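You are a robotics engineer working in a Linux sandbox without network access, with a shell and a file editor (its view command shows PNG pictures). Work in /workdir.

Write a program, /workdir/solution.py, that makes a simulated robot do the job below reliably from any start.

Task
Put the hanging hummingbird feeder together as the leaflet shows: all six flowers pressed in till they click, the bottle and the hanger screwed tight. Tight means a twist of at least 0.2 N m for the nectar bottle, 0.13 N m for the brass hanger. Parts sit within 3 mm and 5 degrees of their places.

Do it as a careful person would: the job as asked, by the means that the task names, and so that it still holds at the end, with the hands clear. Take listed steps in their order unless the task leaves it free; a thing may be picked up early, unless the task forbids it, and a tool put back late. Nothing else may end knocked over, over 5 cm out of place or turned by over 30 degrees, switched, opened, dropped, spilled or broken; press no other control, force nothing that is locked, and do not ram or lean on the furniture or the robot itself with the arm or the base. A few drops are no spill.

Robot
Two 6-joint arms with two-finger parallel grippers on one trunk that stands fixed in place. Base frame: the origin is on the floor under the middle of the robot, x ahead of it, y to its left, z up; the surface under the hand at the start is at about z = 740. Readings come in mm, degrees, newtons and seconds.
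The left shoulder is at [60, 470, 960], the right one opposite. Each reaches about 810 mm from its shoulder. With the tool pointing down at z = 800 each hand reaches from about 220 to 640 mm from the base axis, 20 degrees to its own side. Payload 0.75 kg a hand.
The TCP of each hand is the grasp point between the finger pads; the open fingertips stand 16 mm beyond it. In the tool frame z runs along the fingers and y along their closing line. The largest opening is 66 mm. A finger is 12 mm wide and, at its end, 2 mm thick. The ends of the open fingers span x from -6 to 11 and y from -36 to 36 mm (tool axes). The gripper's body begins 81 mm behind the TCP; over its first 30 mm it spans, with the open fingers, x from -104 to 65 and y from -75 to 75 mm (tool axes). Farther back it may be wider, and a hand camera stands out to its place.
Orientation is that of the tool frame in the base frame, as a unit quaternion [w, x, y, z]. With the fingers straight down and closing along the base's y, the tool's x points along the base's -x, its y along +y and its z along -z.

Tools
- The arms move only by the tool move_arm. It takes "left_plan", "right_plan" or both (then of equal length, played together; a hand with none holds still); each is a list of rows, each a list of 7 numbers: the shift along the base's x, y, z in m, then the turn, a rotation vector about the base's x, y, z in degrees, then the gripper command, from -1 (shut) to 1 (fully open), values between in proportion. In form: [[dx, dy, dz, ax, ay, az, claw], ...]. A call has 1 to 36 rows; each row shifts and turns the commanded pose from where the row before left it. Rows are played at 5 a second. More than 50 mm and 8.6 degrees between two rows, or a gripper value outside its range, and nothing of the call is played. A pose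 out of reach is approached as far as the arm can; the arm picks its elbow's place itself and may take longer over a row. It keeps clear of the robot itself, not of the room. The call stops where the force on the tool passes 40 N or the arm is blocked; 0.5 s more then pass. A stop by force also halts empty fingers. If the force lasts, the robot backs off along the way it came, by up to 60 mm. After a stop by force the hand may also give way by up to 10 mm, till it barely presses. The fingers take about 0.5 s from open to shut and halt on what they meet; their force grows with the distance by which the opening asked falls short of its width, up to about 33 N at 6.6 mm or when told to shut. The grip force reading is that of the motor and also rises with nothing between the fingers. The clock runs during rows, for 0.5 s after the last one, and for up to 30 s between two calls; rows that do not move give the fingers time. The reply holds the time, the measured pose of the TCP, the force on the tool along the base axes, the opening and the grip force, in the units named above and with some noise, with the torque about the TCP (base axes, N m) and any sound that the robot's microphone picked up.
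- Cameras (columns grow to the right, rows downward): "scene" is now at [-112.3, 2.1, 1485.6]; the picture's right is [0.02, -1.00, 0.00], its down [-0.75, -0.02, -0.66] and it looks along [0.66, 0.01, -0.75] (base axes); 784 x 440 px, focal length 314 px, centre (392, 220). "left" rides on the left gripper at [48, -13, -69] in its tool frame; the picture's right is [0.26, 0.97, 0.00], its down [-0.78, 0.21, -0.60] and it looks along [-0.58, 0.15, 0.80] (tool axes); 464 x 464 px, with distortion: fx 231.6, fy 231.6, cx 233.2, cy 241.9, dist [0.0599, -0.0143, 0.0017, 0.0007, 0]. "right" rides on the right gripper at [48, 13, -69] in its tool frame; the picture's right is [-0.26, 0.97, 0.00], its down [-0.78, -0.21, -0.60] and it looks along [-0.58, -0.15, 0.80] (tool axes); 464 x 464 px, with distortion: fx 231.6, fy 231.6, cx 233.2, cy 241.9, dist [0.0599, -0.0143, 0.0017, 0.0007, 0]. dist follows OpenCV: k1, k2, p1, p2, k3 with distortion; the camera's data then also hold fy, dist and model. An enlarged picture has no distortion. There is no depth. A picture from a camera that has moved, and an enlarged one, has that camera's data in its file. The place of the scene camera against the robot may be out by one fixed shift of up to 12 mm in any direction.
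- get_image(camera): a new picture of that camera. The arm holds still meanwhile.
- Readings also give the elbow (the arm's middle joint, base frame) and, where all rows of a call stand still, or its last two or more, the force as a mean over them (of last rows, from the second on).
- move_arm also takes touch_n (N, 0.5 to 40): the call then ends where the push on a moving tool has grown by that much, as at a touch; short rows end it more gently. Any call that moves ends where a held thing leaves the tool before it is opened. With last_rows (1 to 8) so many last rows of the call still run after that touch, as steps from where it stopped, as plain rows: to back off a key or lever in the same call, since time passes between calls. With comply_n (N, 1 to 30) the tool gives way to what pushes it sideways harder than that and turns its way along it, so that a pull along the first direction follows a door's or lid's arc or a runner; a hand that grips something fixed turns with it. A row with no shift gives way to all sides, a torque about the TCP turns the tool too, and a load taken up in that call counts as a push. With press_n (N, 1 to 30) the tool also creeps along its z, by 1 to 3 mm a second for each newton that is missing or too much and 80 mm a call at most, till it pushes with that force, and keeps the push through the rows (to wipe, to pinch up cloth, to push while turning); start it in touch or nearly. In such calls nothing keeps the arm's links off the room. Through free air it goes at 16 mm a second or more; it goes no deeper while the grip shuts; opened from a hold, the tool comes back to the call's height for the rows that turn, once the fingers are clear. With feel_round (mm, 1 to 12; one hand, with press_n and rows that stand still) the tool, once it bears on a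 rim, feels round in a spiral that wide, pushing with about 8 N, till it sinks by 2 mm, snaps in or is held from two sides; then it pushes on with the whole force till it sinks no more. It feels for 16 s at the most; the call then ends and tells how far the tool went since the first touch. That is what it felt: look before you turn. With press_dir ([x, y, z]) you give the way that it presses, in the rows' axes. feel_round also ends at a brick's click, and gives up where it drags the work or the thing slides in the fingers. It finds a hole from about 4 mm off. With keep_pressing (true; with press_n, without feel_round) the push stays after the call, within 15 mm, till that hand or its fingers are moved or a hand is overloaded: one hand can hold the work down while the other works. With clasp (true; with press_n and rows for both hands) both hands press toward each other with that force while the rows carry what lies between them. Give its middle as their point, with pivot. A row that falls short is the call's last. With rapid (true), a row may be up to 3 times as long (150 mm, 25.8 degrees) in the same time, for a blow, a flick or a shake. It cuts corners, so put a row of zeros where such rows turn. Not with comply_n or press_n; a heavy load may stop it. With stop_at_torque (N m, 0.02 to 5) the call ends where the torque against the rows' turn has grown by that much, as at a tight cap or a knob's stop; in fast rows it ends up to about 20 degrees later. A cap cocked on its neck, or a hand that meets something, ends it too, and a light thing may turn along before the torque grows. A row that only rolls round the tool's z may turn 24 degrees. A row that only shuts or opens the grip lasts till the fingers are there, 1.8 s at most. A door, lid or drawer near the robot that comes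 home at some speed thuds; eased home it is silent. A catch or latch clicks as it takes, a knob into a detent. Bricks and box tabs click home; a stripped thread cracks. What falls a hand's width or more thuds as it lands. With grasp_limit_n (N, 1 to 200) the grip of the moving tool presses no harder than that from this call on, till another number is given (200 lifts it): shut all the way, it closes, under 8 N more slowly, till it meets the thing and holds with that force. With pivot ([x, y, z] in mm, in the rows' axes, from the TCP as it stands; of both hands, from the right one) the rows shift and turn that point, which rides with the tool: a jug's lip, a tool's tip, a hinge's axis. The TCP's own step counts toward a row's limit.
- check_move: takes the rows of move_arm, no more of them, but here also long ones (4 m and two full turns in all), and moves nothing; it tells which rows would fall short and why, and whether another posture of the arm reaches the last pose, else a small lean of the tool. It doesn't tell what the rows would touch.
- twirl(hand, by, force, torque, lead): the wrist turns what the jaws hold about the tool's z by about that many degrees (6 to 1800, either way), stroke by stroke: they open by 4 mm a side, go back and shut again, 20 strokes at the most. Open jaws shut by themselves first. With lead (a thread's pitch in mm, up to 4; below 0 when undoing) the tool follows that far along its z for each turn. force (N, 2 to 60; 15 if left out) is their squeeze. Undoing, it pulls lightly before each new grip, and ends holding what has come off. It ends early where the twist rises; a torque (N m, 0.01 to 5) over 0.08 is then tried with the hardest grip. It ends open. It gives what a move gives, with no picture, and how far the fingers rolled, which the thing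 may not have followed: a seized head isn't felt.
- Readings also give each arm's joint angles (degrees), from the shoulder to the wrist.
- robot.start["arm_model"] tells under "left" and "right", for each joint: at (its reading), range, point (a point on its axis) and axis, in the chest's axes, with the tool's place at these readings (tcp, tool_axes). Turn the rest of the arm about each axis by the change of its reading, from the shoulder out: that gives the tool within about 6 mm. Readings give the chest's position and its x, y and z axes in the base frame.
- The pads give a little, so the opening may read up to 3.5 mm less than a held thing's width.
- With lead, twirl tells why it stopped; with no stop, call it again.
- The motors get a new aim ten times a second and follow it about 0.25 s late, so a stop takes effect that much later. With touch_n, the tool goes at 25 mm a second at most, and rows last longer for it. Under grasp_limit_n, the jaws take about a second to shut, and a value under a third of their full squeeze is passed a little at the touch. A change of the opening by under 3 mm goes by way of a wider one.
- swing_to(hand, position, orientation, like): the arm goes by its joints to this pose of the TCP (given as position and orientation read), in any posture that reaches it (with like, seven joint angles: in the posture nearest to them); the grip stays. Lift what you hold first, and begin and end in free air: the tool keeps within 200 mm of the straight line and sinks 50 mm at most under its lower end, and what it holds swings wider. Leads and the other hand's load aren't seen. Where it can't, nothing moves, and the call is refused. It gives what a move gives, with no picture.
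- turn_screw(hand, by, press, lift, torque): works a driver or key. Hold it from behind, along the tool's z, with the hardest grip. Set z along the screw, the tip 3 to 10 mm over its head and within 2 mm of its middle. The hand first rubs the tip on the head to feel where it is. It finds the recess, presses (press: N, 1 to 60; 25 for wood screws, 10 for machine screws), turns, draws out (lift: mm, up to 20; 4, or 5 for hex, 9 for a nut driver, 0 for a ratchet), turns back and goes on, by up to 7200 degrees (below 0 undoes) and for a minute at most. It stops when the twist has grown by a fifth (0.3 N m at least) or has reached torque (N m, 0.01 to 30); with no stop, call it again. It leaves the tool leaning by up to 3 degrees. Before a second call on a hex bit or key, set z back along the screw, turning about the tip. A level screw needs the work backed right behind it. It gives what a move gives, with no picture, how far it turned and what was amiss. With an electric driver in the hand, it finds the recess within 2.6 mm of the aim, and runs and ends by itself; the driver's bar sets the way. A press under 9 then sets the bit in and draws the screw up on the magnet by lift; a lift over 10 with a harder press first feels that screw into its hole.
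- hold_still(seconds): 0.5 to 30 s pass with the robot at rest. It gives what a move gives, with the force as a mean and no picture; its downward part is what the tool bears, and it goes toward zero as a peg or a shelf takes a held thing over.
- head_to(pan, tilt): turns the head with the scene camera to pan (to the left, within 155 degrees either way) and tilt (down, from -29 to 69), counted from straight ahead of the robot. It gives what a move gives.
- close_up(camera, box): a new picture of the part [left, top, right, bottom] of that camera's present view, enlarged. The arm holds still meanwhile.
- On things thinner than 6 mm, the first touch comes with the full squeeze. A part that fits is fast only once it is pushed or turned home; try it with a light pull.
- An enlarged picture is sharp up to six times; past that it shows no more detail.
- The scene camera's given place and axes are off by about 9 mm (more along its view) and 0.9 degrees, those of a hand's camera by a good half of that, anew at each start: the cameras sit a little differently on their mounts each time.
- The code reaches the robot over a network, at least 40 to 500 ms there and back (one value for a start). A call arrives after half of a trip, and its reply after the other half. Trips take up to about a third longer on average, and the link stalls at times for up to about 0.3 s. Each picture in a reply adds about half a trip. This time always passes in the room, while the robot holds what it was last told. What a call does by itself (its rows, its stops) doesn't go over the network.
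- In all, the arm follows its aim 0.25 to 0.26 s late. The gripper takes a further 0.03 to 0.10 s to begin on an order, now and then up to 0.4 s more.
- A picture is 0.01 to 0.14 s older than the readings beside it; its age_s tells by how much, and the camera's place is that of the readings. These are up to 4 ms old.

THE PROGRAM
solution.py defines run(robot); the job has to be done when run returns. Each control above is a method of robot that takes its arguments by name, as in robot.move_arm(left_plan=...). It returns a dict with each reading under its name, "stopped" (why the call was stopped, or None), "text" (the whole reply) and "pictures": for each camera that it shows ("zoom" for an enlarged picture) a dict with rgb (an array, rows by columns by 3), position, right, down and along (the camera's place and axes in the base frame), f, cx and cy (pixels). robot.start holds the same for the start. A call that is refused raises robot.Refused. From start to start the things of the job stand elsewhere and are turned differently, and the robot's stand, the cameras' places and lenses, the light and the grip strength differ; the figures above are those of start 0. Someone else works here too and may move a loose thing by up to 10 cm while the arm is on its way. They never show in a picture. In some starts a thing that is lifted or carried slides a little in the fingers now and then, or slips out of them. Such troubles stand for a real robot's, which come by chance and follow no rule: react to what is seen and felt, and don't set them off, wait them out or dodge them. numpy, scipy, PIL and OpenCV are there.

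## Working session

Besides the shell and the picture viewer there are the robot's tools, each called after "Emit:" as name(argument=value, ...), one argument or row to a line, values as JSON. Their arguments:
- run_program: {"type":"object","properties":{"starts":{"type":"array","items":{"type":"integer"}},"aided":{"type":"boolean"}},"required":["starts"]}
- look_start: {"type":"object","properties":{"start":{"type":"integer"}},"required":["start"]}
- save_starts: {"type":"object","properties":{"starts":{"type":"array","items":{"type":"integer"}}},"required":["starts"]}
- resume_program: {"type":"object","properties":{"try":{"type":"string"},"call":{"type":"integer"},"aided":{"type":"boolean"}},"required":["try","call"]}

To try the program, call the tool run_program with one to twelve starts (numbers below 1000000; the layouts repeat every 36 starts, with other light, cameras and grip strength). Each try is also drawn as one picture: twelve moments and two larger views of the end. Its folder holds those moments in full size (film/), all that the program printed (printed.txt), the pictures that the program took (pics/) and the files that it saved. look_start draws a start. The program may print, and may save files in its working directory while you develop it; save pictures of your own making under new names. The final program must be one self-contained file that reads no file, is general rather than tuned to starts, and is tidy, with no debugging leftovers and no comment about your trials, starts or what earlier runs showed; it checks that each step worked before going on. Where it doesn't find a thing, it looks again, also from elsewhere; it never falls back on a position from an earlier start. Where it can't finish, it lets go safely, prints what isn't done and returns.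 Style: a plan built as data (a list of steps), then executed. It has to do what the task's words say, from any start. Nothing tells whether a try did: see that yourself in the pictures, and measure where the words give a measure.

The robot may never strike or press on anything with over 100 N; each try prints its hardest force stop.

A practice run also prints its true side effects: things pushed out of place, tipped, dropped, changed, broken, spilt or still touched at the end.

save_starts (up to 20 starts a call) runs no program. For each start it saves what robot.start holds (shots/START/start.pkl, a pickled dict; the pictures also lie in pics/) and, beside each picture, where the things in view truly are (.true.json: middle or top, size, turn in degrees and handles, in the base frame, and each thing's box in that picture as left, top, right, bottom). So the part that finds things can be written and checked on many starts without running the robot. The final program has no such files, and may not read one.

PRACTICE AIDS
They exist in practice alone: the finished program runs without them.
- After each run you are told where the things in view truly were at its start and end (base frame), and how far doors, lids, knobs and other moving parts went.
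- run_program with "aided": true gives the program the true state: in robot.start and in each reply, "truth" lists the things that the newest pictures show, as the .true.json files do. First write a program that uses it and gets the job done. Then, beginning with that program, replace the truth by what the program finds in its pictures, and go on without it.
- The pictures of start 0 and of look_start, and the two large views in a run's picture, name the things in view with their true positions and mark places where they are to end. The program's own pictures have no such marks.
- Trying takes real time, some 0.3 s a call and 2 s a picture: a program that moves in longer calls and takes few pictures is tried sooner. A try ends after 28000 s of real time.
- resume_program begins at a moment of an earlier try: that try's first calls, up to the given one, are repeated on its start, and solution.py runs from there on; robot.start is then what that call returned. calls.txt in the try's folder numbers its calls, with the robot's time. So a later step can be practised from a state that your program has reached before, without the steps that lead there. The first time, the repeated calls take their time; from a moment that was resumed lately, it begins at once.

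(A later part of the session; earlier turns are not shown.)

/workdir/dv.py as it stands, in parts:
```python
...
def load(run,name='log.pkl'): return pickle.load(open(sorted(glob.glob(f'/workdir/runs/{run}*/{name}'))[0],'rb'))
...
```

Emit:
run_program(
  starts=[70,71,101,120,72,74,76,77,78,79,80,81],
)

```text
start 70: the program ran to its end; ended at 1764 s after 750 calls; force stops 0; side effects: none; picture: runs/048_start70/film.png
truly, at the start (base frame, mm): feeder basin middle [436.0, 240.0, 764.0], turned -106.0 degrees; perch ring middle [494.0, 497.0, 763.0], turned -96.0 degrees; feeder cover middle [451.0, 14.0, 758.0], turned -14.0 degrees; ant moat middle [380.0, -259.0, 753.0], turned 147.0 degrees; feeder flower middle [491.0, -198.0, 749.0], turned -176.0 degrees; feeder flower middle [338.0, 81.0, 749.0], turned 90.0 degrees; feeder flower middle [584.0, 195.0, 749.0], turned -4.0 degrees; feeder flower middle [661.0, -147.0, 749.0], turned 42.0 degrees; feeder flower middle [624.0, 107.0, 749.0], turned 53.0 degrees; feeder flower middle [374.0, -94.0, 749.0], turned -53.0 degrees; nectar bottle middle [688.0, -9.0, 821.0], turned -168.0 degrees; brass hanger middle [466.0, -273.0, 761.0], turned 177.0 degrees; right feeder parts board middle [510.0, -55.0, 752.0], turned -90.0 degrees; left feeder parts board middle [494.0, 497.0, 749.0], turned -96.0 degrees
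truly, at the end (base frame, mm): feeder basin middle [431.0, 239.0, 764.0], turned -132.0 degrees; perch ring middle [431.0, 239.0, 756.0], turned -147.0 degrees; feeder cover middle [431.0, 238.0, 781.0], turned -37.0 degrees; ant moat middle [431.0, 238.0, 913.0], turned 31.0 degrees; feeder flower middle [471.0, 255.0, 776.0], turned 98.0 degrees; feeder flower middle [396.0, 264.0, 776.0], turned 105.0 degrees; feeder flower middle [436.0, 281.0, 776.0], turned 121.0 degrees; feeder flower middle [466.0, 211.0, 776.0], turned -90.0 degrees; feeder flower middle [390.0, 220.0, 776.0], turned -69.0 degrees; feeder flower middle [426.0, 194.0, 776.0], turned -85.0 degrees; nectar bottle middle [431.0, 239.0, 858.0], turned -145.0 degrees; brass hanger middle [431.0, 239.0, 947.0], turned 0.0 degrees; left feeder parts board middle [494.0, 497.0, 749.0], turned -96.0 degrees
cover onto basin: the cover has slipped out of the fingers
cover onto basin: the fingers missed the cover
flower onto cover: the flower does not go into its port
The bottle is tight at 0.76 N m.
The hanger is tight at 0.31 N m.
The feeder is put together.

start 71: the program ran to its end; ended at 1544 s after 690 calls; force stops 0; side effects: none; picture: runs/048_start71/film.png
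truly, at the start (base frame, mm): feeder basin middle [525.0, 229.0, 764.0], turned 101.0 degrees; perch ring middle [403.0, 462.0, 763.0], turned -95.0 degrees; feeder cover middle [354.0, -5.0, 758.0], turned -90.0 degrees; ant moat middle [448.0, -235.0, 753.0], turned 32.0 degrees; feeder flower middle [451.0, -153.0, 758.0], turned 167.0 degrees; feeder flower middle [269.0, -125.0, 749.0], turned -146.0 degrees; feeder flower middle [379.0, 93.0, 749.0], turned 155.0 degrees; feeder flower middle [467.0, -51.0, 758.0], turned -5.0 degrees; feeder flower middle [248.0, -36.0, 749.0], turned 9.0 degrees; feeder flower middle [561.0, -11.0, 749.0], turned 123.0 degrees; nectar bottle middle [363.0, 246.0, 821.0], turned 138.0 degrees; brass hanger middle [367.0, -207.0, 761.0], turned 152.0 degrees; right feeder parts board middle [410.0, -55.0, 752.0], turned -90.0 degrees; left feeder parts board middle [403.0, 462.0, 749.0], turned -95.0 degrees
truly, at the end (base frame, mm): feeder basin middle [524.0, 233.0, 764.0], turned 56.0 degrees; perch ring middle [526.0, 233.0, 756.0], turned -164.0 degrees; feeder cover middle [525.0, 233.0, 781.0], turned -103.0 degrees; ant moat middle [525.0, 233.0, 913.0], turned 53.0 degrees; feeder flower middle [516.0, 190.0, 776.0], turned -26.0 degrees; feeder flower middle [568.0, 245.0, 776.0], turned -179.0 degrees; feeder flower middle [535.0, 275.0, 776.0], turned 109.0 degrees; feeder flower middle [483.0, 220.0, 776.0], turned -111.0 degrees; feeder flower middle [558.0, 203.0, 776.0], turned 16.0 degrees; feeder flower middle [493.0, 262.0, 776.0], turned -160.0 degrees; nectar bottle middle [524.0, 233.0, 858.0], turned -139.0 degrees; brass hanger middle [524.0, 233.0, 947.0], turned -38.0 degrees; left feeder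 parts board middle [403.0, 462.0, 749.0], turned -95.0 degrees
The bottle is tight at 0.57 N m.
The hanger is tight at 0.46 N m.
The feeder is put together.

start 101: the program ran to its end; ended at 1593 s after 748 calls; force stops 0; side effects: none; picture: runs/048_start101/film.png
truly, at the start (base frame, mm): feeder basin middle [524.0, 60.0, 764.0], turned 111.0 degrees; perch ring middle [457.0, 391.0, 763.0], turned -92.0 degrees; feeder cover middle [409.0, -143.0, 758.0], turned -88.0 degrees; ant moat middle [619.0, -217.0, 758.0], turned 115.0 degrees; feeder flower middle [554.0, -80.0, 758.0], turned 180.0 degrees; feeder flower middle [322.0, -355.0, 749.0], turned 137.0 degrees; feeder flower middle [299.0, -276.0, 749.0], turned -70.0 degrees; feeder flower middle [501.0, -86.0, 758.0], turned -62.0 degrees; feeder flower middle [515.0, -291.0, 758.0], turned -174.0 degrees; feeder flower middle [298.0, -160.0, 749.0], turned -76.0 degrees; nectar bottle middle [395.0, -386.0, 821.0], turned -132.0 degrees; brass hanger middle [382.0, 31.0, 761.0], turned -73.0 degrees; right feeder parts board middle [466.0, -191.0, 752.0], turned -88.0 degrees; red sock middle [694.0, -403.0, 748.0], its own corners (two of the hem, then the upper outer ends) [[553.0, -371.0, 752.0], [689.0, -469.0, 748.0], [846.0, -391.0, 751.0], [818.0, -343.0, 756.0]], the middle of its top edge [666.0, -399.0, 746.0], 100% lying open; red sock middle [694.0, -399.0, 742.0], its own corners (two of the hem, then the upper outer ends) [[552.0, -367.0, 744.0], [689.0, -466.0, 742.0], [847.0, -388.0, 743.0], [817.0, -336.0, 745.0]], the middle of its top edge [666.0, -395.0, 741.0], 100% lying open; left feeder parts board middle [457.0, 391.0, 749.0], turned -92.0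 degrees
truly, at the end (base frame, mm): feeder basin middle [422.0, 138.0, 764.0], turned 155.0 degrees; perch ring middle [423.0, 138.0, 756.0], turned -147.0 degrees; feeder cover middle [422.0, 137.0, 781.0], turned -175.0 degrees; ant moat middle [422.0, 137.0, 913.0], turned -167.0 degrees; feeder flower middle [441.0, 177.0, 776.0], turned 1.0 degrees; feeder flower middle [447.0, 101.0, 776.0], turned -27.0 degrees; feeder flower middle [378.0, 133.0, 776.0], turned -80.0 degrees; feeder flower middle [466.0, 141.0, 776.0], turned -84.0 degrees; feeder flower middle [404.0, 97.0, 776.0], turned 167.0 degrees; feeder flower middle [397.0, 173.0, 776.0], turned -117.0 degrees; nectar bottle middle [422.0, 138.0, 858.0], turned 63.0 degrees; brass hanger middle [422.0, 138.0, 947.0], turned 110.0 degrees; left feeder parts board middle [457.0, 391.0, 749.0], turned -92.0 degrees
flower onto cover: the flower is not where it was
The bottle is tight at 0.68 N m.
The hanger is tight at 0.27 N m.
The feeder is put together.

start 120: the program ran to its end; ended at 1220 s after 627 calls; force stops 0; side effects: none; picture: runs/048_start120/film.png
truly, at the start (base frame, mm): feeder basin middle [397.0, 337.0, 764.0], turned 88.0 degrees; perch ring middle [453.0, 581.0, 763.0], turned -96.0 degrees; feeder cover middle [353.0, 127.0, 758.0], turned -180.0 degrees; ant moat middle [487.0, 13.0, 762.0], turned 109.0 degrees; feeder flower middle [395.0, -95.0, 749.0], turned -139.0 degrees; feeder flower middle [582.0, 67.0, 749.0], turned -122.0 degrees; feeder flower middle [355.0, 33.0, 757.0], turned 22.0 degrees; feeder flower middle [264.0, -137.0, 749.0], turned 107.0 degrees; feeder flower middle [491.0, -56.0, 758.0], turned -38.0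 degrees; feeder flower middle [385.0, 222.0, 749.0], turned 117.0 degrees; nectar bottle middle [501.0, 264.0, 769.0], turned 173.0 degrees; brass hanger middle [335.0, -111.0, 761.0], turned 56.0 degrees; right feeder parts board middle [394.0, 56.0, 752.0], turned -94.0 degrees; left feeder parts board middle [453.0, 581.0, 749.0], turned -96.0 degrees
truly, at the end (base frame, mm): feeder basin middle [337.0, 330.0, 764.0], turned 46.0 degrees; perch ring middle [336.0, 329.0, 756.0], turned 176.0 degrees; feeder cover middle [337.0, 329.0, 781.0], turned 162.0 degrees; ant moat middle [336.0, 329.0, 913.0], turned 110.0 degrees; feeder flower middle [379.0, 315.0, 776.0], turned -98.0 degrees; feeder flower middle [304.0, 300.0, 776.0], turned 144.0 degrees; feeder flower middle [295.0, 343.0, 776.0], turned 84.0 degrees; feeder flower middle [370.0, 359.0, 776.0], turned -109.0 degrees; feeder flower middle [346.0, 286.0, 776.0], turned 81.0 degrees; feeder flower middle [328.0, 372.0, 776.0], turned 93.0 degrees; nectar bottle middle [337.0, 330.0, 858.0], turned 75.0 degrees; brass hanger middle [337.0, 330.0, 947.0], turned 139.0 degrees; left feeder parts board middle [454.0, 581.0, 749.0], turned -97.0 degrees
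The bottle is tight at 0.60 N m.
The hanger is tight at 0.27 N m.
The feeder is put together.

start 72: the program ran to its end; ended at 1611 s after 813 calls; force stops 0; side effects: none; picture: runs/048_start72/film.png
truly, at the start (base frame, mm): feeder basin middle [573.0, 163.0, 764.0], turned 83.0 degrees; perch ring middle [468.0, 419.0, 763.0], turned -66.0 degrees; feeder cover middle [384.0, 26.0, 757.0], turned 88.0 degrees; ant moat middle [673.0, -162.0, 753.0], turned 109.0 degrees; feeder flower middle [368.0, 146.0, 749.0], turned 33.0 degrees; feeder flower middle [331.0, -237.0, 749.0], turned -9.0 degrees; feeder flower middle [427.0, -122.0, 758.0], turned -4.0 degrees; feeder flower middle [288.0, -191.0, 749.0], turned -166.0 degrees; feeder flower middle [427.0, -78.0, 758.0], turned 158.0 degrees; feeder flower middle [453.0, -271.0, 749.0], turned -78.0 degrees; nectar bottle middle [511.0, -120.0, 830.0], turned -3.0 degrees; brass hanger middle [675.0, -80.0, 761.0], turned -23.0 degrees; right feeder parts board middle [460.0, -105.0, 752.0], turned -90.0 degrees; left feeder parts board middle [468.0, 419.0, 749.0], turned -66.0 degrees; red sock middle [695.0, -303.0, 748.0], its own corners (two of the hem, then the upper outer ends) [[553.0, -271.0, 752.0], [689.0, -369.0, 748.0], [846.0, -291.0, 751.0], [818.0, -242.0, 756.0]], the middle of its top edge [666.0, -299.0, 746.0], 100% lying open; red sock middle [695.0, -299.0, 742.0], its own corners (two of the hem, then the upper outer ends) [[552.0, -267.0, 744.0], [689.0, -366.0, 742.0], [847.0, -288.0, 743.0], [817.0, -236.0, 745.0]], the middle of its top edge [666.0, -295.0, 741.0], 100% lying open
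truly, at the end (base frame, mm): feeder basin middle [468.0, 187.0, 764.0], turned 47.0 degrees; perch ring middle [468.0, 186.0, 756.0], turned -148.0 degrees; feeder cover middle [469.0, 186.0, 781.0], turned 64.0 degrees; ant moat middle [468.0, 187.0, 913.0], turned -150.0 degrees; feeder flower middle [488.0, 226.0, 776.0], turned -60.0 degrees; feeder flower middle [493.0, 150.0, 776.0], turned 162.0 degrees; feeder flower middle [425.0, 183.0, 776.0], turned 58.0 degrees; feeder flower middle [449.0, 147.0, 776.0], turned 2.0 degrees; feeder flower middle [444.0, 223.0, 776.0], turned -85.0 degrees; feeder flower middle [512.0, 189.0, 776.0], turned -165.0 degrees; nectar bottle middle [468.0, 187.0, 858.0], turned 116.0 degrees; brass hanger middle [468.0, 187.0, 947.0], turned 176.0 degrees; left feeder parts board middle [468.0, 419.0, 749.0], turned -66.0 degrees
cover onto basin: the left arm was stopped: stopped in row 5 (left hand): the held thing left the tool; the commanded pose is now the measured one
flower onto cover: the flower does not go into its port
The bottle is tight at 0.58 N m.
The hanger is tight at 0.25 N m.
The feeder is put together.

start 74: the program ran to its end; ended at 1563 s after 663 calls; force stops 0; side effects: none; picture: runs/048_start74/film.png
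truly, at the start (base frame, mm): feeder basin middle [492.0, 288.0, 764.0], turned -83.0 degrees; perch ring middle [449.0, 523.0, 763.0], turned -80.0 degrees; feeder cover middle [362.0, 48.0, 758.0], turned -111.0 degrees; ant moat middle [659.0, 202.0, 753.0], turned -173.0 degrees; feeder flower middle [372.0, 215.0, 749.0], turned -168.0 degrees; feeder flower middle [332.0, 226.0, 749.0], turned 3.0 degrees; feeder flower middle [487.0, -200.0, 749.0], turned -84.0 degrees; feeder flower middle [358.0, -199.0, 749.0], turned 85.0 degrees; feeder flower middle [636.0, 123.0, 749.0], turned -112.0 degrees; feeder flower middle [510.0, -134.0, 749.0], turned 178.0 degrees; nectar bottle middle [534.0, 150.0, 821.0], turned -144.0 degrees; brass hanger middle [478.0, -9.0, 770.0], turned -47.0 degrees; right feeder parts board middle [460.0, -5.0, 752.0], turned -90.0 degrees; left feeder parts board middle [449.0, 523.0, 749.0], turned -80.0 degrees
truly, at the end (base frame, mm): feeder basin middle [497.0, 289.0, 764.0], turned -94.0 degrees; perch ring middle [497.0, 288.0, 756.0], turned -132.0 degrees; feeder cover middle [498.0, 289.0, 781.0], turned -72.0 degrees; ant moat middle [497.0, 289.0, 913.0], turned 155.0 degrees; feeder flower middle [455.0, 298.0, 776.0], turned -147.0 degrees; feeder flower middle [468.0, 257.0, 776.0], turned 80.0 degrees; feeder flower middle [541.0, 280.0, 776.0], turned -153.0 degrees; feeder flower middle [527.0, 321.0, 776.0], turned 36.0 degrees; feeder flower middle [484.0, 331.0, 776.0], turned 44.0 degrees; feeder flower middle [511.0, 247.0, 776.0], turned -75.0 degrees; nectar bottle middle [497.0, 289.0, 858.0], turned 12.0 degrees; brass hanger middle [497.0, 289.0, 947.0], turned 0.0 degrees; left feeder parts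 board middle [449.0, 523.0, 749.0], turned -80.0 degrees
The bottle is tight at 0.72 N m.
The hanger is tight at 0.28 N m.
The feeder is put together.

start 76: the program ran to its end; ended at 1601 s after 764 calls; force stops 0; side effects: none; picture: runs/048_start76/film.png
truly, at the start (base frame, mm): feeder basin middle [432.0, 295.0, 764.0], turned -173.0 degrees; perch ring middle [363.0, 568.0, 763.0], turned -91.0 degrees; feeder cover middle [304.0, 45.0, 758.0], turned -90.0 degrees; ant moat middle [486.0, 143.0, 753.0], turned -84.0 degrees; feeder flower middle [537.0, -72.0, 749.0], turned -25.0 degrees; feeder flower middle [241.0, -136.0, 749.0], turned 16.0 degrees; feeder flower middle [392.0, -162.0, 749.0], turned 50.0 degrees; feeder flower middle [267.0, -182.0, 749.0], turned 17.0 degrees; feeder flower middle [255.0, 232.0, 749.0], turned 173.0 degrees; feeder flower middle [234.0, 178.0, 749.0], turned 89.0 degrees; nectar bottle middle [402.0, -91.0, 830.0], turned 24.0 degrees; brass hanger middle [211.0, 50.0, 761.0], turned -65.0 degrees; right feeder parts board middle [360.0, -5.0, 752.0], turned -90.0 degrees; left feeder parts board middle [363.0, 568.0, 749.0], turned -91.0 degrees; red sock middle [595.0, -203.0, 748.0], its own corners (two of the hem, then the upper outer ends) [[453.0, -171.0, 752.0], [589.0, -269.0, 748.0], [746.0, -191.0, 751.0], [718.0, -143.0, 756.0]], the middle of its top edge [566.0, -199.0, 746.0], 100% lying open; red sock middle [594.0, -199.0, 742.0], its own corners (two of the hem, then the upper outer ends) [[452.0, -167.0, 744.0], [589.0, -266.0, 742.0], [747.0, -188.0, 743.0], [717.0, -136.0, 745.0]], the middle of its top edge [566.0, -195.0, 741.0], 100% lying open
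truly, at the end (base frame, mm): feeder basin middle [426.0, 283.0, 764.0], turned 151.0 degrees; perch ring middle [427.0, 283.0, 756.0], turned -171.0 degrees; feeder cover middle [425.0, 283.0, 781.0], turned -100.0 degrees; ant moat middle [425.0, 283.0, 913.0], turned -146.0 degrees; feeder flower middle [384.0, 268.0, 776.0], turned 75.0 degrees; feeder flower middle [466.0, 298.0, 776.0], turned 49.0 degrees; feeder flower middle [418.0, 240.0, 776.0], turned -168.0 degrees; feeder flower middle [459.0, 255.0, 776.0], turned -120.0 degrees; feeder flower middle [433.0, 327.0, 776.0], turned -115.0 degrees; feeder flower middle [391.0, 311.0, 776.0], turned -138.0 degrees; nectar bottle middle [426.0, 283.0, 858.0], turned 168.0 degrees; brass hanger middle [426.0, 283.0, 947.0], turned 125.0 degrees; left feeder parts board middle [363.0, 568.0, 749.0], turned -91.0 degrees
flower onto cover: the flower is not where it was
The bottle is tight at 0.60 N m.
hanger onto bottle: the hanger is not where it was
The hanger is tight at 0.29 N m.
The feeder is put together.

start 77: the program ran to its end; ended at 1483 s after 817 calls; force stops 1, the hardest at 45 N; side effects: none; picture: runs/048_start77/film.png
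truly, at the start (base frame, mm): feeder basin middle [418.0, 384.0, 764.0], turned 7.0 degrees; perch ring middle [402.0, 636.0, 763.0], turned -89.0 degrees; feeder cover middle [362.0, 96.0, 758.0], turned -90.0 degrees; ant moat middle [353.0, 219.0, 753.0], turned 162.0 degrees; feeder flower middle [460.0, -114.0, 749.0], turned -167.0 degrees; feeder flower middle [454.0, 125.0, 758.0], turned 41.0 degrees; feeder flower middle [418.0, -98.0, 749.0], turned 130.0 degrees; feeder flower middle [482.0, 218.0, 749.0], turned 176.0 degrees; feeder flower middle [540.0, 215.0, 749.0], turned 145.0 degrees; feeder flower middle [245.0, -56.0, 749.0], turned -101.0 degrees; nectar bottle middle [268.0, 360.0, 821.0], turned -165.0 degrees; brass hanger middle [546.0, 10.0, 770.0], turned -118.0 degrees; right feeder parts board middle [418.0, 46.0, 752.0], turned -90.0 degrees; left feeder parts board middle [402.0, 636.0, 749.0], turned -89.0 degrees
truly, at the end (base frame, mm): feeder basin middle [419.0, 370.0, 764.0], turned -36.0 degrees; perch ring middle [419.0, 369.0, 756.0], turned -158.0 degrees; feeder cover middle [418.0, 370.0, 781.0], turned -100.0 degrees; ant moat middle [418.0, 369.0, 913.0], turned -175.0 degrees; nectar bottle middle [419.0, 370.0, 858.0], turned -85.0 degrees; brass hanger middle [337.0, 102.0, 770.0], turned -150.0 degrees; right feeder parts board middle [418.0, 47.0, 752.0], turned -90.0 degrees; red sock middle [645.0, -149.0, 742.0], its own corners (two of the hem, then the upper outer ends) [[502.0, -117.0, 744.0], [639.0, -216.0, 742.0], [797.0, -138.0, 743.0], [767.0, -86.0, 745.0]], the middle of its top edge [616.0, -145.0, 741.0], 100% lying open; red sock middle [645.0, -153.0, 748.0], its own corners (two of the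 hem, then the upper outer ends) [[503.0, -121.0, 752.0], [639.0, -219.0, 748.0], [796.0, -141.0, 751.0], [768.0, -92.0, 756.0]], the middle of its top edge [616.0, -149.0, 746.0], 100% lying open
flower onto cover: the flower does not go into its port
The bottle is tight at 0.80 N m.
hanger onto bottle: the fingers missed the hanger
hanger onto bottle: the fingers missed the hanger
hanger onto bottle: the fingers missed the hanger
hanger onto bottle: the fingers missed the hanger
hanger onto bottle: the fingers missed the hanger
hanger onto bottle: the hanger has slipped out of the fingers
hanger onto bottle: the fingers missed the hanger
hanger onto bottle: the hanger is not where it was
Not done: hanger onto bottle, flower onto cover

start 78: the program ran to its end; ended at 1625 s after 775 calls; force stops 0; side effects: none; picture: runs/048_start78/film.png
truly, at the start (base frame, mm): feeder basin middle [335.0, 188.0, 764.0], turned 68.0 degrees; perch ring middle [399.0, 470.0, 763.0], turned -96.0 degrees; feeder cover middle [313.0, -12.0, 758.0], turned -50.0 degrees; ant moat middle [624.0, -116.0, 753.0], turned -121.0 degrees; feeder flower middle [589.0, 24.0, 749.0], turned 107.0 degrees; feeder flower middle [501.0, -174.0, 758.0], turned -99.0 degrees; feeder flower middle [377.0, -252.0, 749.0], turned -176.0 degrees; feeder flower middle [550.0, -57.0, 749.0], turned -33.0 degrees; feeder flower middle [555.0, -182.0, 749.0], turned -93.0 degrees; feeder flower middle [545.0, -11.0, 749.0], turned 25.0 degrees; nectar bottle middle [480.0, 164.0, 821.0], turned -20.0 degrees; brass hanger middle [490.0, 77.0, 761.0], turned 58.0 degrees; right feeder parts board middle [410.0, -105.0, 752.0], turned -90.0 degrees; left feeder parts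 board middle [399.0, 470.0, 749.0], turned -96.0 degrees; red sock middle [645.0, -303.0, 748.0], its own corners (two of the hem, then the upper outer ends) [[503.0, -271.0, 752.0], [639.0, -369.0, 748.0], [796.0, -291.0, 751.0], [768.0, -243.0, 756.0]], the middle of its top edge [616.0, -299.0, 746.0], 100% lying open; red sock middle [644.0, -299.0, 742.0], its own corners (two of the hem, then the upper outer ends) [[502.0, -267.0, 744.0], [639.0, -366.0, 742.0], [797.0, -288.0, 743.0], [767.0, -236.0, 745.0]], the middle of its top edge [616.0, -295.0, 741.0], 100% lying open
truly, at the end (base frame, mm): feeder basin middle [325.0, 169.0, 764.0], turned -1.0 degrees; perch ring middle [326.0, 168.0, 756.0], turned 156.0 degrees; feeder cover middle [325.0, 169.0, 781.0], turned -96.0 degrees; ant moat middle [325.0, 169.0, 913.0], turned -98.0 degrees; feeder flower middle [289.0, 194.0, 776.0], turned -108.0 degrees; feeder flower middle [320.0, 125.0, 776.0], turned 98.0 degrees; feeder flower middle [360.0, 143.0, 776.0], turned 49.0 degrees; feeder flower middle [285.0, 151.0, 776.0], turned -29.0 degrees; feeder flower middle [365.0, 187.0, 776.0], turned 139.0 degrees; feeder flower middle [329.0, 212.0, 776.0], turned 90.0 degrees; nectar bottle middle [325.0, 169.0, 858.0], turned 53.0 degrees; brass hanger middle [325.0, 169.0, 947.0], turned 166.0 degrees; left feeder parts board middle [399.0, 470.0, 749.0], turned -96.0 degrees
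flower onto cover: the flower is not where it was
The bottle is tight at 0.48 N m.
The hanger is tight at 0.41 N m.
The feeder is put together.

start 79: the program ran to its end; ended at 1305 s after 632 calls; force stops 0; side effects: none; picture: runs/048_start79/film.png
truly, at the start (base frame, mm): feeder basin middle [402.0, 221.0, 764.0], turned 178.0 degrees; perch ring middle [387.0, 484.0, 763.0], turned -80.0 degrees; feeder cover middle [354.0, -5.0, 758.0], turned -90.0 degrees; ant moat middle [624.0, 193.0, 753.0], turned 47.0 degrees; feeder flower middle [472.0, -108.0, 758.0], turned -14.0 degrees; feeder flower middle [261.0, -39.0, 749.0], turned -97.0 degrees; feeder flower middle [287.0, 184.0, 749.0], turned 45.0 degrees; feeder flower middle [426.0, -192.0, 749.0], turned 51.0 degrees; feeder flower middle [358.0, -183.0, 748.0], turned 23.0 degrees; feeder flower middle [253.0, 40.0, 749.0], turned -7.0 degrees; nectar bottle middle [575.0, 31.0, 821.0], turned -7.0 degrees; brass hanger middle [608.0, -41.0, 761.0], turned 67.0 degrees; right feeder parts board middle [410.0, -55.0, 752.0], turned -90.0 degrees; left feeder parts board middle [387.0, 484.0, 749.0], turned -80.0 degrees; yellow face cloth middle [656.0, 713.0, 760.0], its own corners [[558.0, 727.0, 743.0], [635.0, 656.0, 743.0], [829.0, 732.0, 743.0], [625.0, 823.0, 745.0]], 34% lying open
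truly, at the end (base frame, mm): feeder basin middle [396.0, 206.0, 764.0], turned 157.0 degrees; perch ring middle [397.0, 206.0, 756.0], turned -141.0 degrees; feeder cover middle [396.0, 206.0, 781.0], turned -89.0 degrees; ant moat middle [396.0, 206.0, 913.0], turned 32.0 degrees; feeder flower middle [397.0, 162.0, 776.0], turned 130.0 degrees; feeder flower middle [358.0, 183.0, 776.0], turned 107.0 degrees; feeder flower middle [395.0, 250.0, 776.0], turned -10.0 degrees; feeder flower middle [435.0, 185.0, 776.0], turned -97.0 degrees; feeder flower middle [434.0, 229.0, 776.0], turned 102.0 degrees; feeder flower middle [357.0, 227.0, 776.0], turned 114.0 degrees; nectar bottle middle [396.0, 206.0, 858.0], turned 147.0 degrees; brass hanger middle [396.0, 206.0, 947.0], turned -141.0 degrees; left feeder parts board middle [387.0, 484.0, 749.0], turned -80.0 degrees
The bottle is tight at 0.57 N m.
The hanger is tight at 0.32 N m.
The feeder is put together.

start 80: the program ran to its end; ended at 1624 s after 718 calls; force stops 0; side effects: none; picture: runs/048_start80/film.png
truly, at the start (base frame, mm): feeder basin middle [432.0, 111.0, 764.0], turned 170.0 degrees; perch ring middle [517.0, 333.0, 763.0], turned -91.0 degrees; feeder cover middle [404.0, -155.0, 758.0], turned -90.0 degrees; ant moat middle [518.0, -246.0, 762.0], turned -169.0 degrees; feeder flower middle [618.0, -248.0, 749.0], turned -131.0 degrees; feeder flower middle [326.0, -346.0, 749.0], turned 94.0 degrees; feeder flower middle [297.0, 33.0, 749.0], turned 148.0 degrees; feeder flower middle [393.0, -351.0, 749.0], turned 82.0 degrees; feeder flower middle [467.0, -340.0, 749.0], turned 41.0 degrees; feeder flower middle [302.0, -240.0, 749.0], turned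 121.0 degrees; nectar bottle middle [628.0, -137.0, 821.0], turned -45.0 degrees; brass hanger middle [416.0, -25.0, 761.0], turned 163.0 degrees; right feeder parts board middle [460.0, -205.0, 752.0], turned -90.0 degrees
truly, at the end (base frame, mm): feeder basin middle [437.0, 97.0, 764.0], turned 138.0 degrees; perch ring middle [438.0, 96.0, 756.0], turned -153.0 degrees; feeder cover middle [437.0, 96.0, 781.0], turned -32.0 degrees; ant moat middle [437.0, 96.0, 913.0], turned -77.0 degrees; feeder flower middle [435.0, 52.0, 776.0], turned -152.0 degrees; feeder flower middle [438.0, 140.0, 776.0], turned 94.0 degrees; feeder flower middle [400.0, 120.0, 776.0], turned 167.0 degrees; feeder flower middle [476.0, 117.0, 776.0], turned 17.0 degrees; feeder flower middle [474.0, 73.0, 776.0], turned -118.0 degrees; feeder flower middle [398.0, 76.0, 776.0], turned 21.0 degrees; nectar bottle middle [437.0, 97.0, 858.0], turned 85.0 degrees; brass hanger middle [437.0, 97.0, 947.0], turned 85.0 degrees
ring onto basin: the ring has slipped out of the fingers
The bottle is tight at 0.59 N m.
The hanger is tight at 0.41 N m.
The feeder is put together.

start 81: the program ran to its end; ended at 1417 s after 706 calls; force stops 0; side effects: none; picture: runs/048_start81/film.png
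truly, at the start (base frame, mm): feeder basin middle [338.0, 168.0, 764.0], turned 94.0 degrees; perch ring middle [422.0, 409.0, 763.0], turned -90.0 degrees; feeder cover middle [354.0, -105.0, 758.0], turned -90.0 degrees; ant moat middle [272.0, 34.0, 753.0], turned -18.0 degrees; feeder flower middle [498.0, 58.0, 749.0], turned 45.0 degrees; feeder flower middle [470.0, -14.0, 749.0], turned 6.0 degrees; feeder flower middle [580.0, -18.0, 749.0], turned 34.0 degrees; feeder flower middle [492.0, -239.0, 758.0], turned 47.0 degrees; feeder flower middle [562.0, -219.0, 749.0], turned 66.0 degrees; feeder flower middle [364.0, 66.0, 749.0], turned -101.0 degrees; nectar bottle middle [333.0, -313.0, 821.0], turned -170.0 degrees; brass hanger middle [240.0, -73.0, 761.0], turned 147.0 degrees; right feeder parts board middle [410.0, -155.0, 752.0], turned -90.0 degrees; left feeder parts board middle [422.0, 409.0, 749.0], turned -90.0 degrees
truly, at the end (base frame, mm): feeder basin middle [334.0, 183.0, 764.0], turned 3.0 degrees; perch ring middle [332.0, 183.0, 756.0], turned 135.0 degrees; feeder cover middle [333.0, 184.0, 781.0], turned 26.0 degrees; ant moat middle [334.0, 184.0, 913.0], turned -56.0 degrees; feeder flower middle [330.0, 140.0, 776.0], turned -178.0 degrees; feeder flower middle [369.0, 159.0, 776.0], turned 47.0 degrees; feeder flower middle [372.0, 203.0, 776.0], turned 38.0 degrees; feeder flower middle [336.0, 228.0, 776.0], turned 28.0 degrees; feeder flower middle [296.0, 208.0, 776.0], turned 31.0 degrees; feeder flower middle [293.0, 164.0, 776.0], turned -46.0 degrees; nectar bottle middle [334.0, 183.0, 858.0], turned -98.0 degrees; brass hanger middle [334.0, 183.0, 947.0], turned 19.0 degrees; left feeder parts board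 middle [422.0, 409.0, 749.0], turned -90.0 degrees
flower onto cover: the flower is not where it was
The bottle is tight at 0.64 N m.
The hanger is tight at 0.39 N m.
The feeder is put together.
```

```bash
cd /workdir; for d in runs/048_start*; do echo "== $d"; cut -c1-160 $d/printed.txt; done
```

```text
== runs/048_start101
flower onto cover: the flower is not where it was
The bottle is tight at 0.68 N m.
The hanger is tight at 0.27 N m.
The feeder is put together.
== runs/048_start120
The bottle is tight at 0.60 N m.
The hanger is tight at 0.27 N m.
The feeder is put together.
== runs/048_start70
cover onto basin: the cover has slipped out of the fingers
cover onto basin: the fingers missed the cover
flower onto cover: the flower does not go into its port
The bottle is tight at 0.76 N m.
The hanger is tight at 0.31 N m.
The feeder is put together.
== runs/048_start71
The bottle is tight at 0.57 N m.
The hanger is tight at 0.46 N m.
The feeder is put together.
== runs/048_start72
cover onto basin: the left arm was stopped: stopped in row 5 (left hand): the held thing left the tool; the commanded pose is now the measured one
flower onto cover: the flower does not go into its port
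The bottle is tight at 0.58 N m.
The hanger is tight at 0.25 N m.
The feeder is put together.
== runs/048_start74
The bottle is tight at 0.72 N m.
The hanger is tight at 0.28 N m.
The feeder is put together.
== runs/048_start76
flower onto cover: the flower is not where it was
The bottle is tight at 0.60 N m.
hanger onto bottle: the hanger is not where it was
The hanger is tight at 0.29 N m.
The feeder is put together.
== runs/048_start77
flower onto cover: the flower does not go into its port
The bottle is tight at 0.80 N m.
hanger onto bottle: the fingers missed the hanger
hanger onto bottle: the fingers missed the hanger
hanger onto bottle: the fingers missed the hanger
hanger onto bottle: the fingers missed the hanger
hanger onto bottle: the fingers missed the hanger
hanger onto bottle: the hanger has slipped out of the fingers
hanger onto bottle: the fingers missed the hanger
hanger onto bottle: the hanger is not where it was
Not done: hanger onto bottle, flower onto cover
== runs/048_start78
flower onto cover: the flower is not where it was
The bottle is tight at 0.48 N m.
The hanger is tight at 0.41 N m.
The feeder is put together.
== runs/048_start79
The bottle is tight at 0.57 N m.
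The hanger is tight at 0.32 N m.
The feeder is put together.
== runs/048_start80
ring onto basin: the ring has slipped out of the fingers
The bottle is tight at 0.59 N m.
The hanger is tight at 0.41 N m.
The feeder is put together.
== runs/048_start81
flower onto cover: the flower is not where it was
The bottle is tight at 0.64 N m.
The hanger is tight at 0.39 N m.
The feeder is put together.
```

```bash
cd /workdir; python3 - <<'E'
import cv2,glob,numpy as np,json
F=sorted(glob.glob('runs/048_start77/pics/*_left.json')+glob.glob('runs/048_start77/pics/*_right.json'),key=lambda f:int(f.split('/')[-1].split('_')[0]))[-28:]
T=[]
for f in F:
    d=json.load(open(f)); im=cv2.imread(f[:-4]+'png')[60:380,80:400]; im=cv2.resize(im,(280,280),interpolation=cv2.INTER_AREA)
    cv2.putText(im,f.split('/')[-1][:5]+' '+str(np.round(d['position']).astype(int).tolist()),(2,14),0,.5,(255,255,255),1); T.append(im)
cv2.imwrite('tmp/m.png',np.vstack([np.hstack(T[i:i+7]) for i in range(0,28,7)]))
E
grep -c . runs/048_start77/calls.txt; head -3 runs/048_start77/calls.txt; ls runs/048_start77
```

```text
817
1 2.4 s move_arm
2 8.4 s move_arm
3 9.6 s head_to
calls.txt
film
film.png
pics
printed.txt
solution.py
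```

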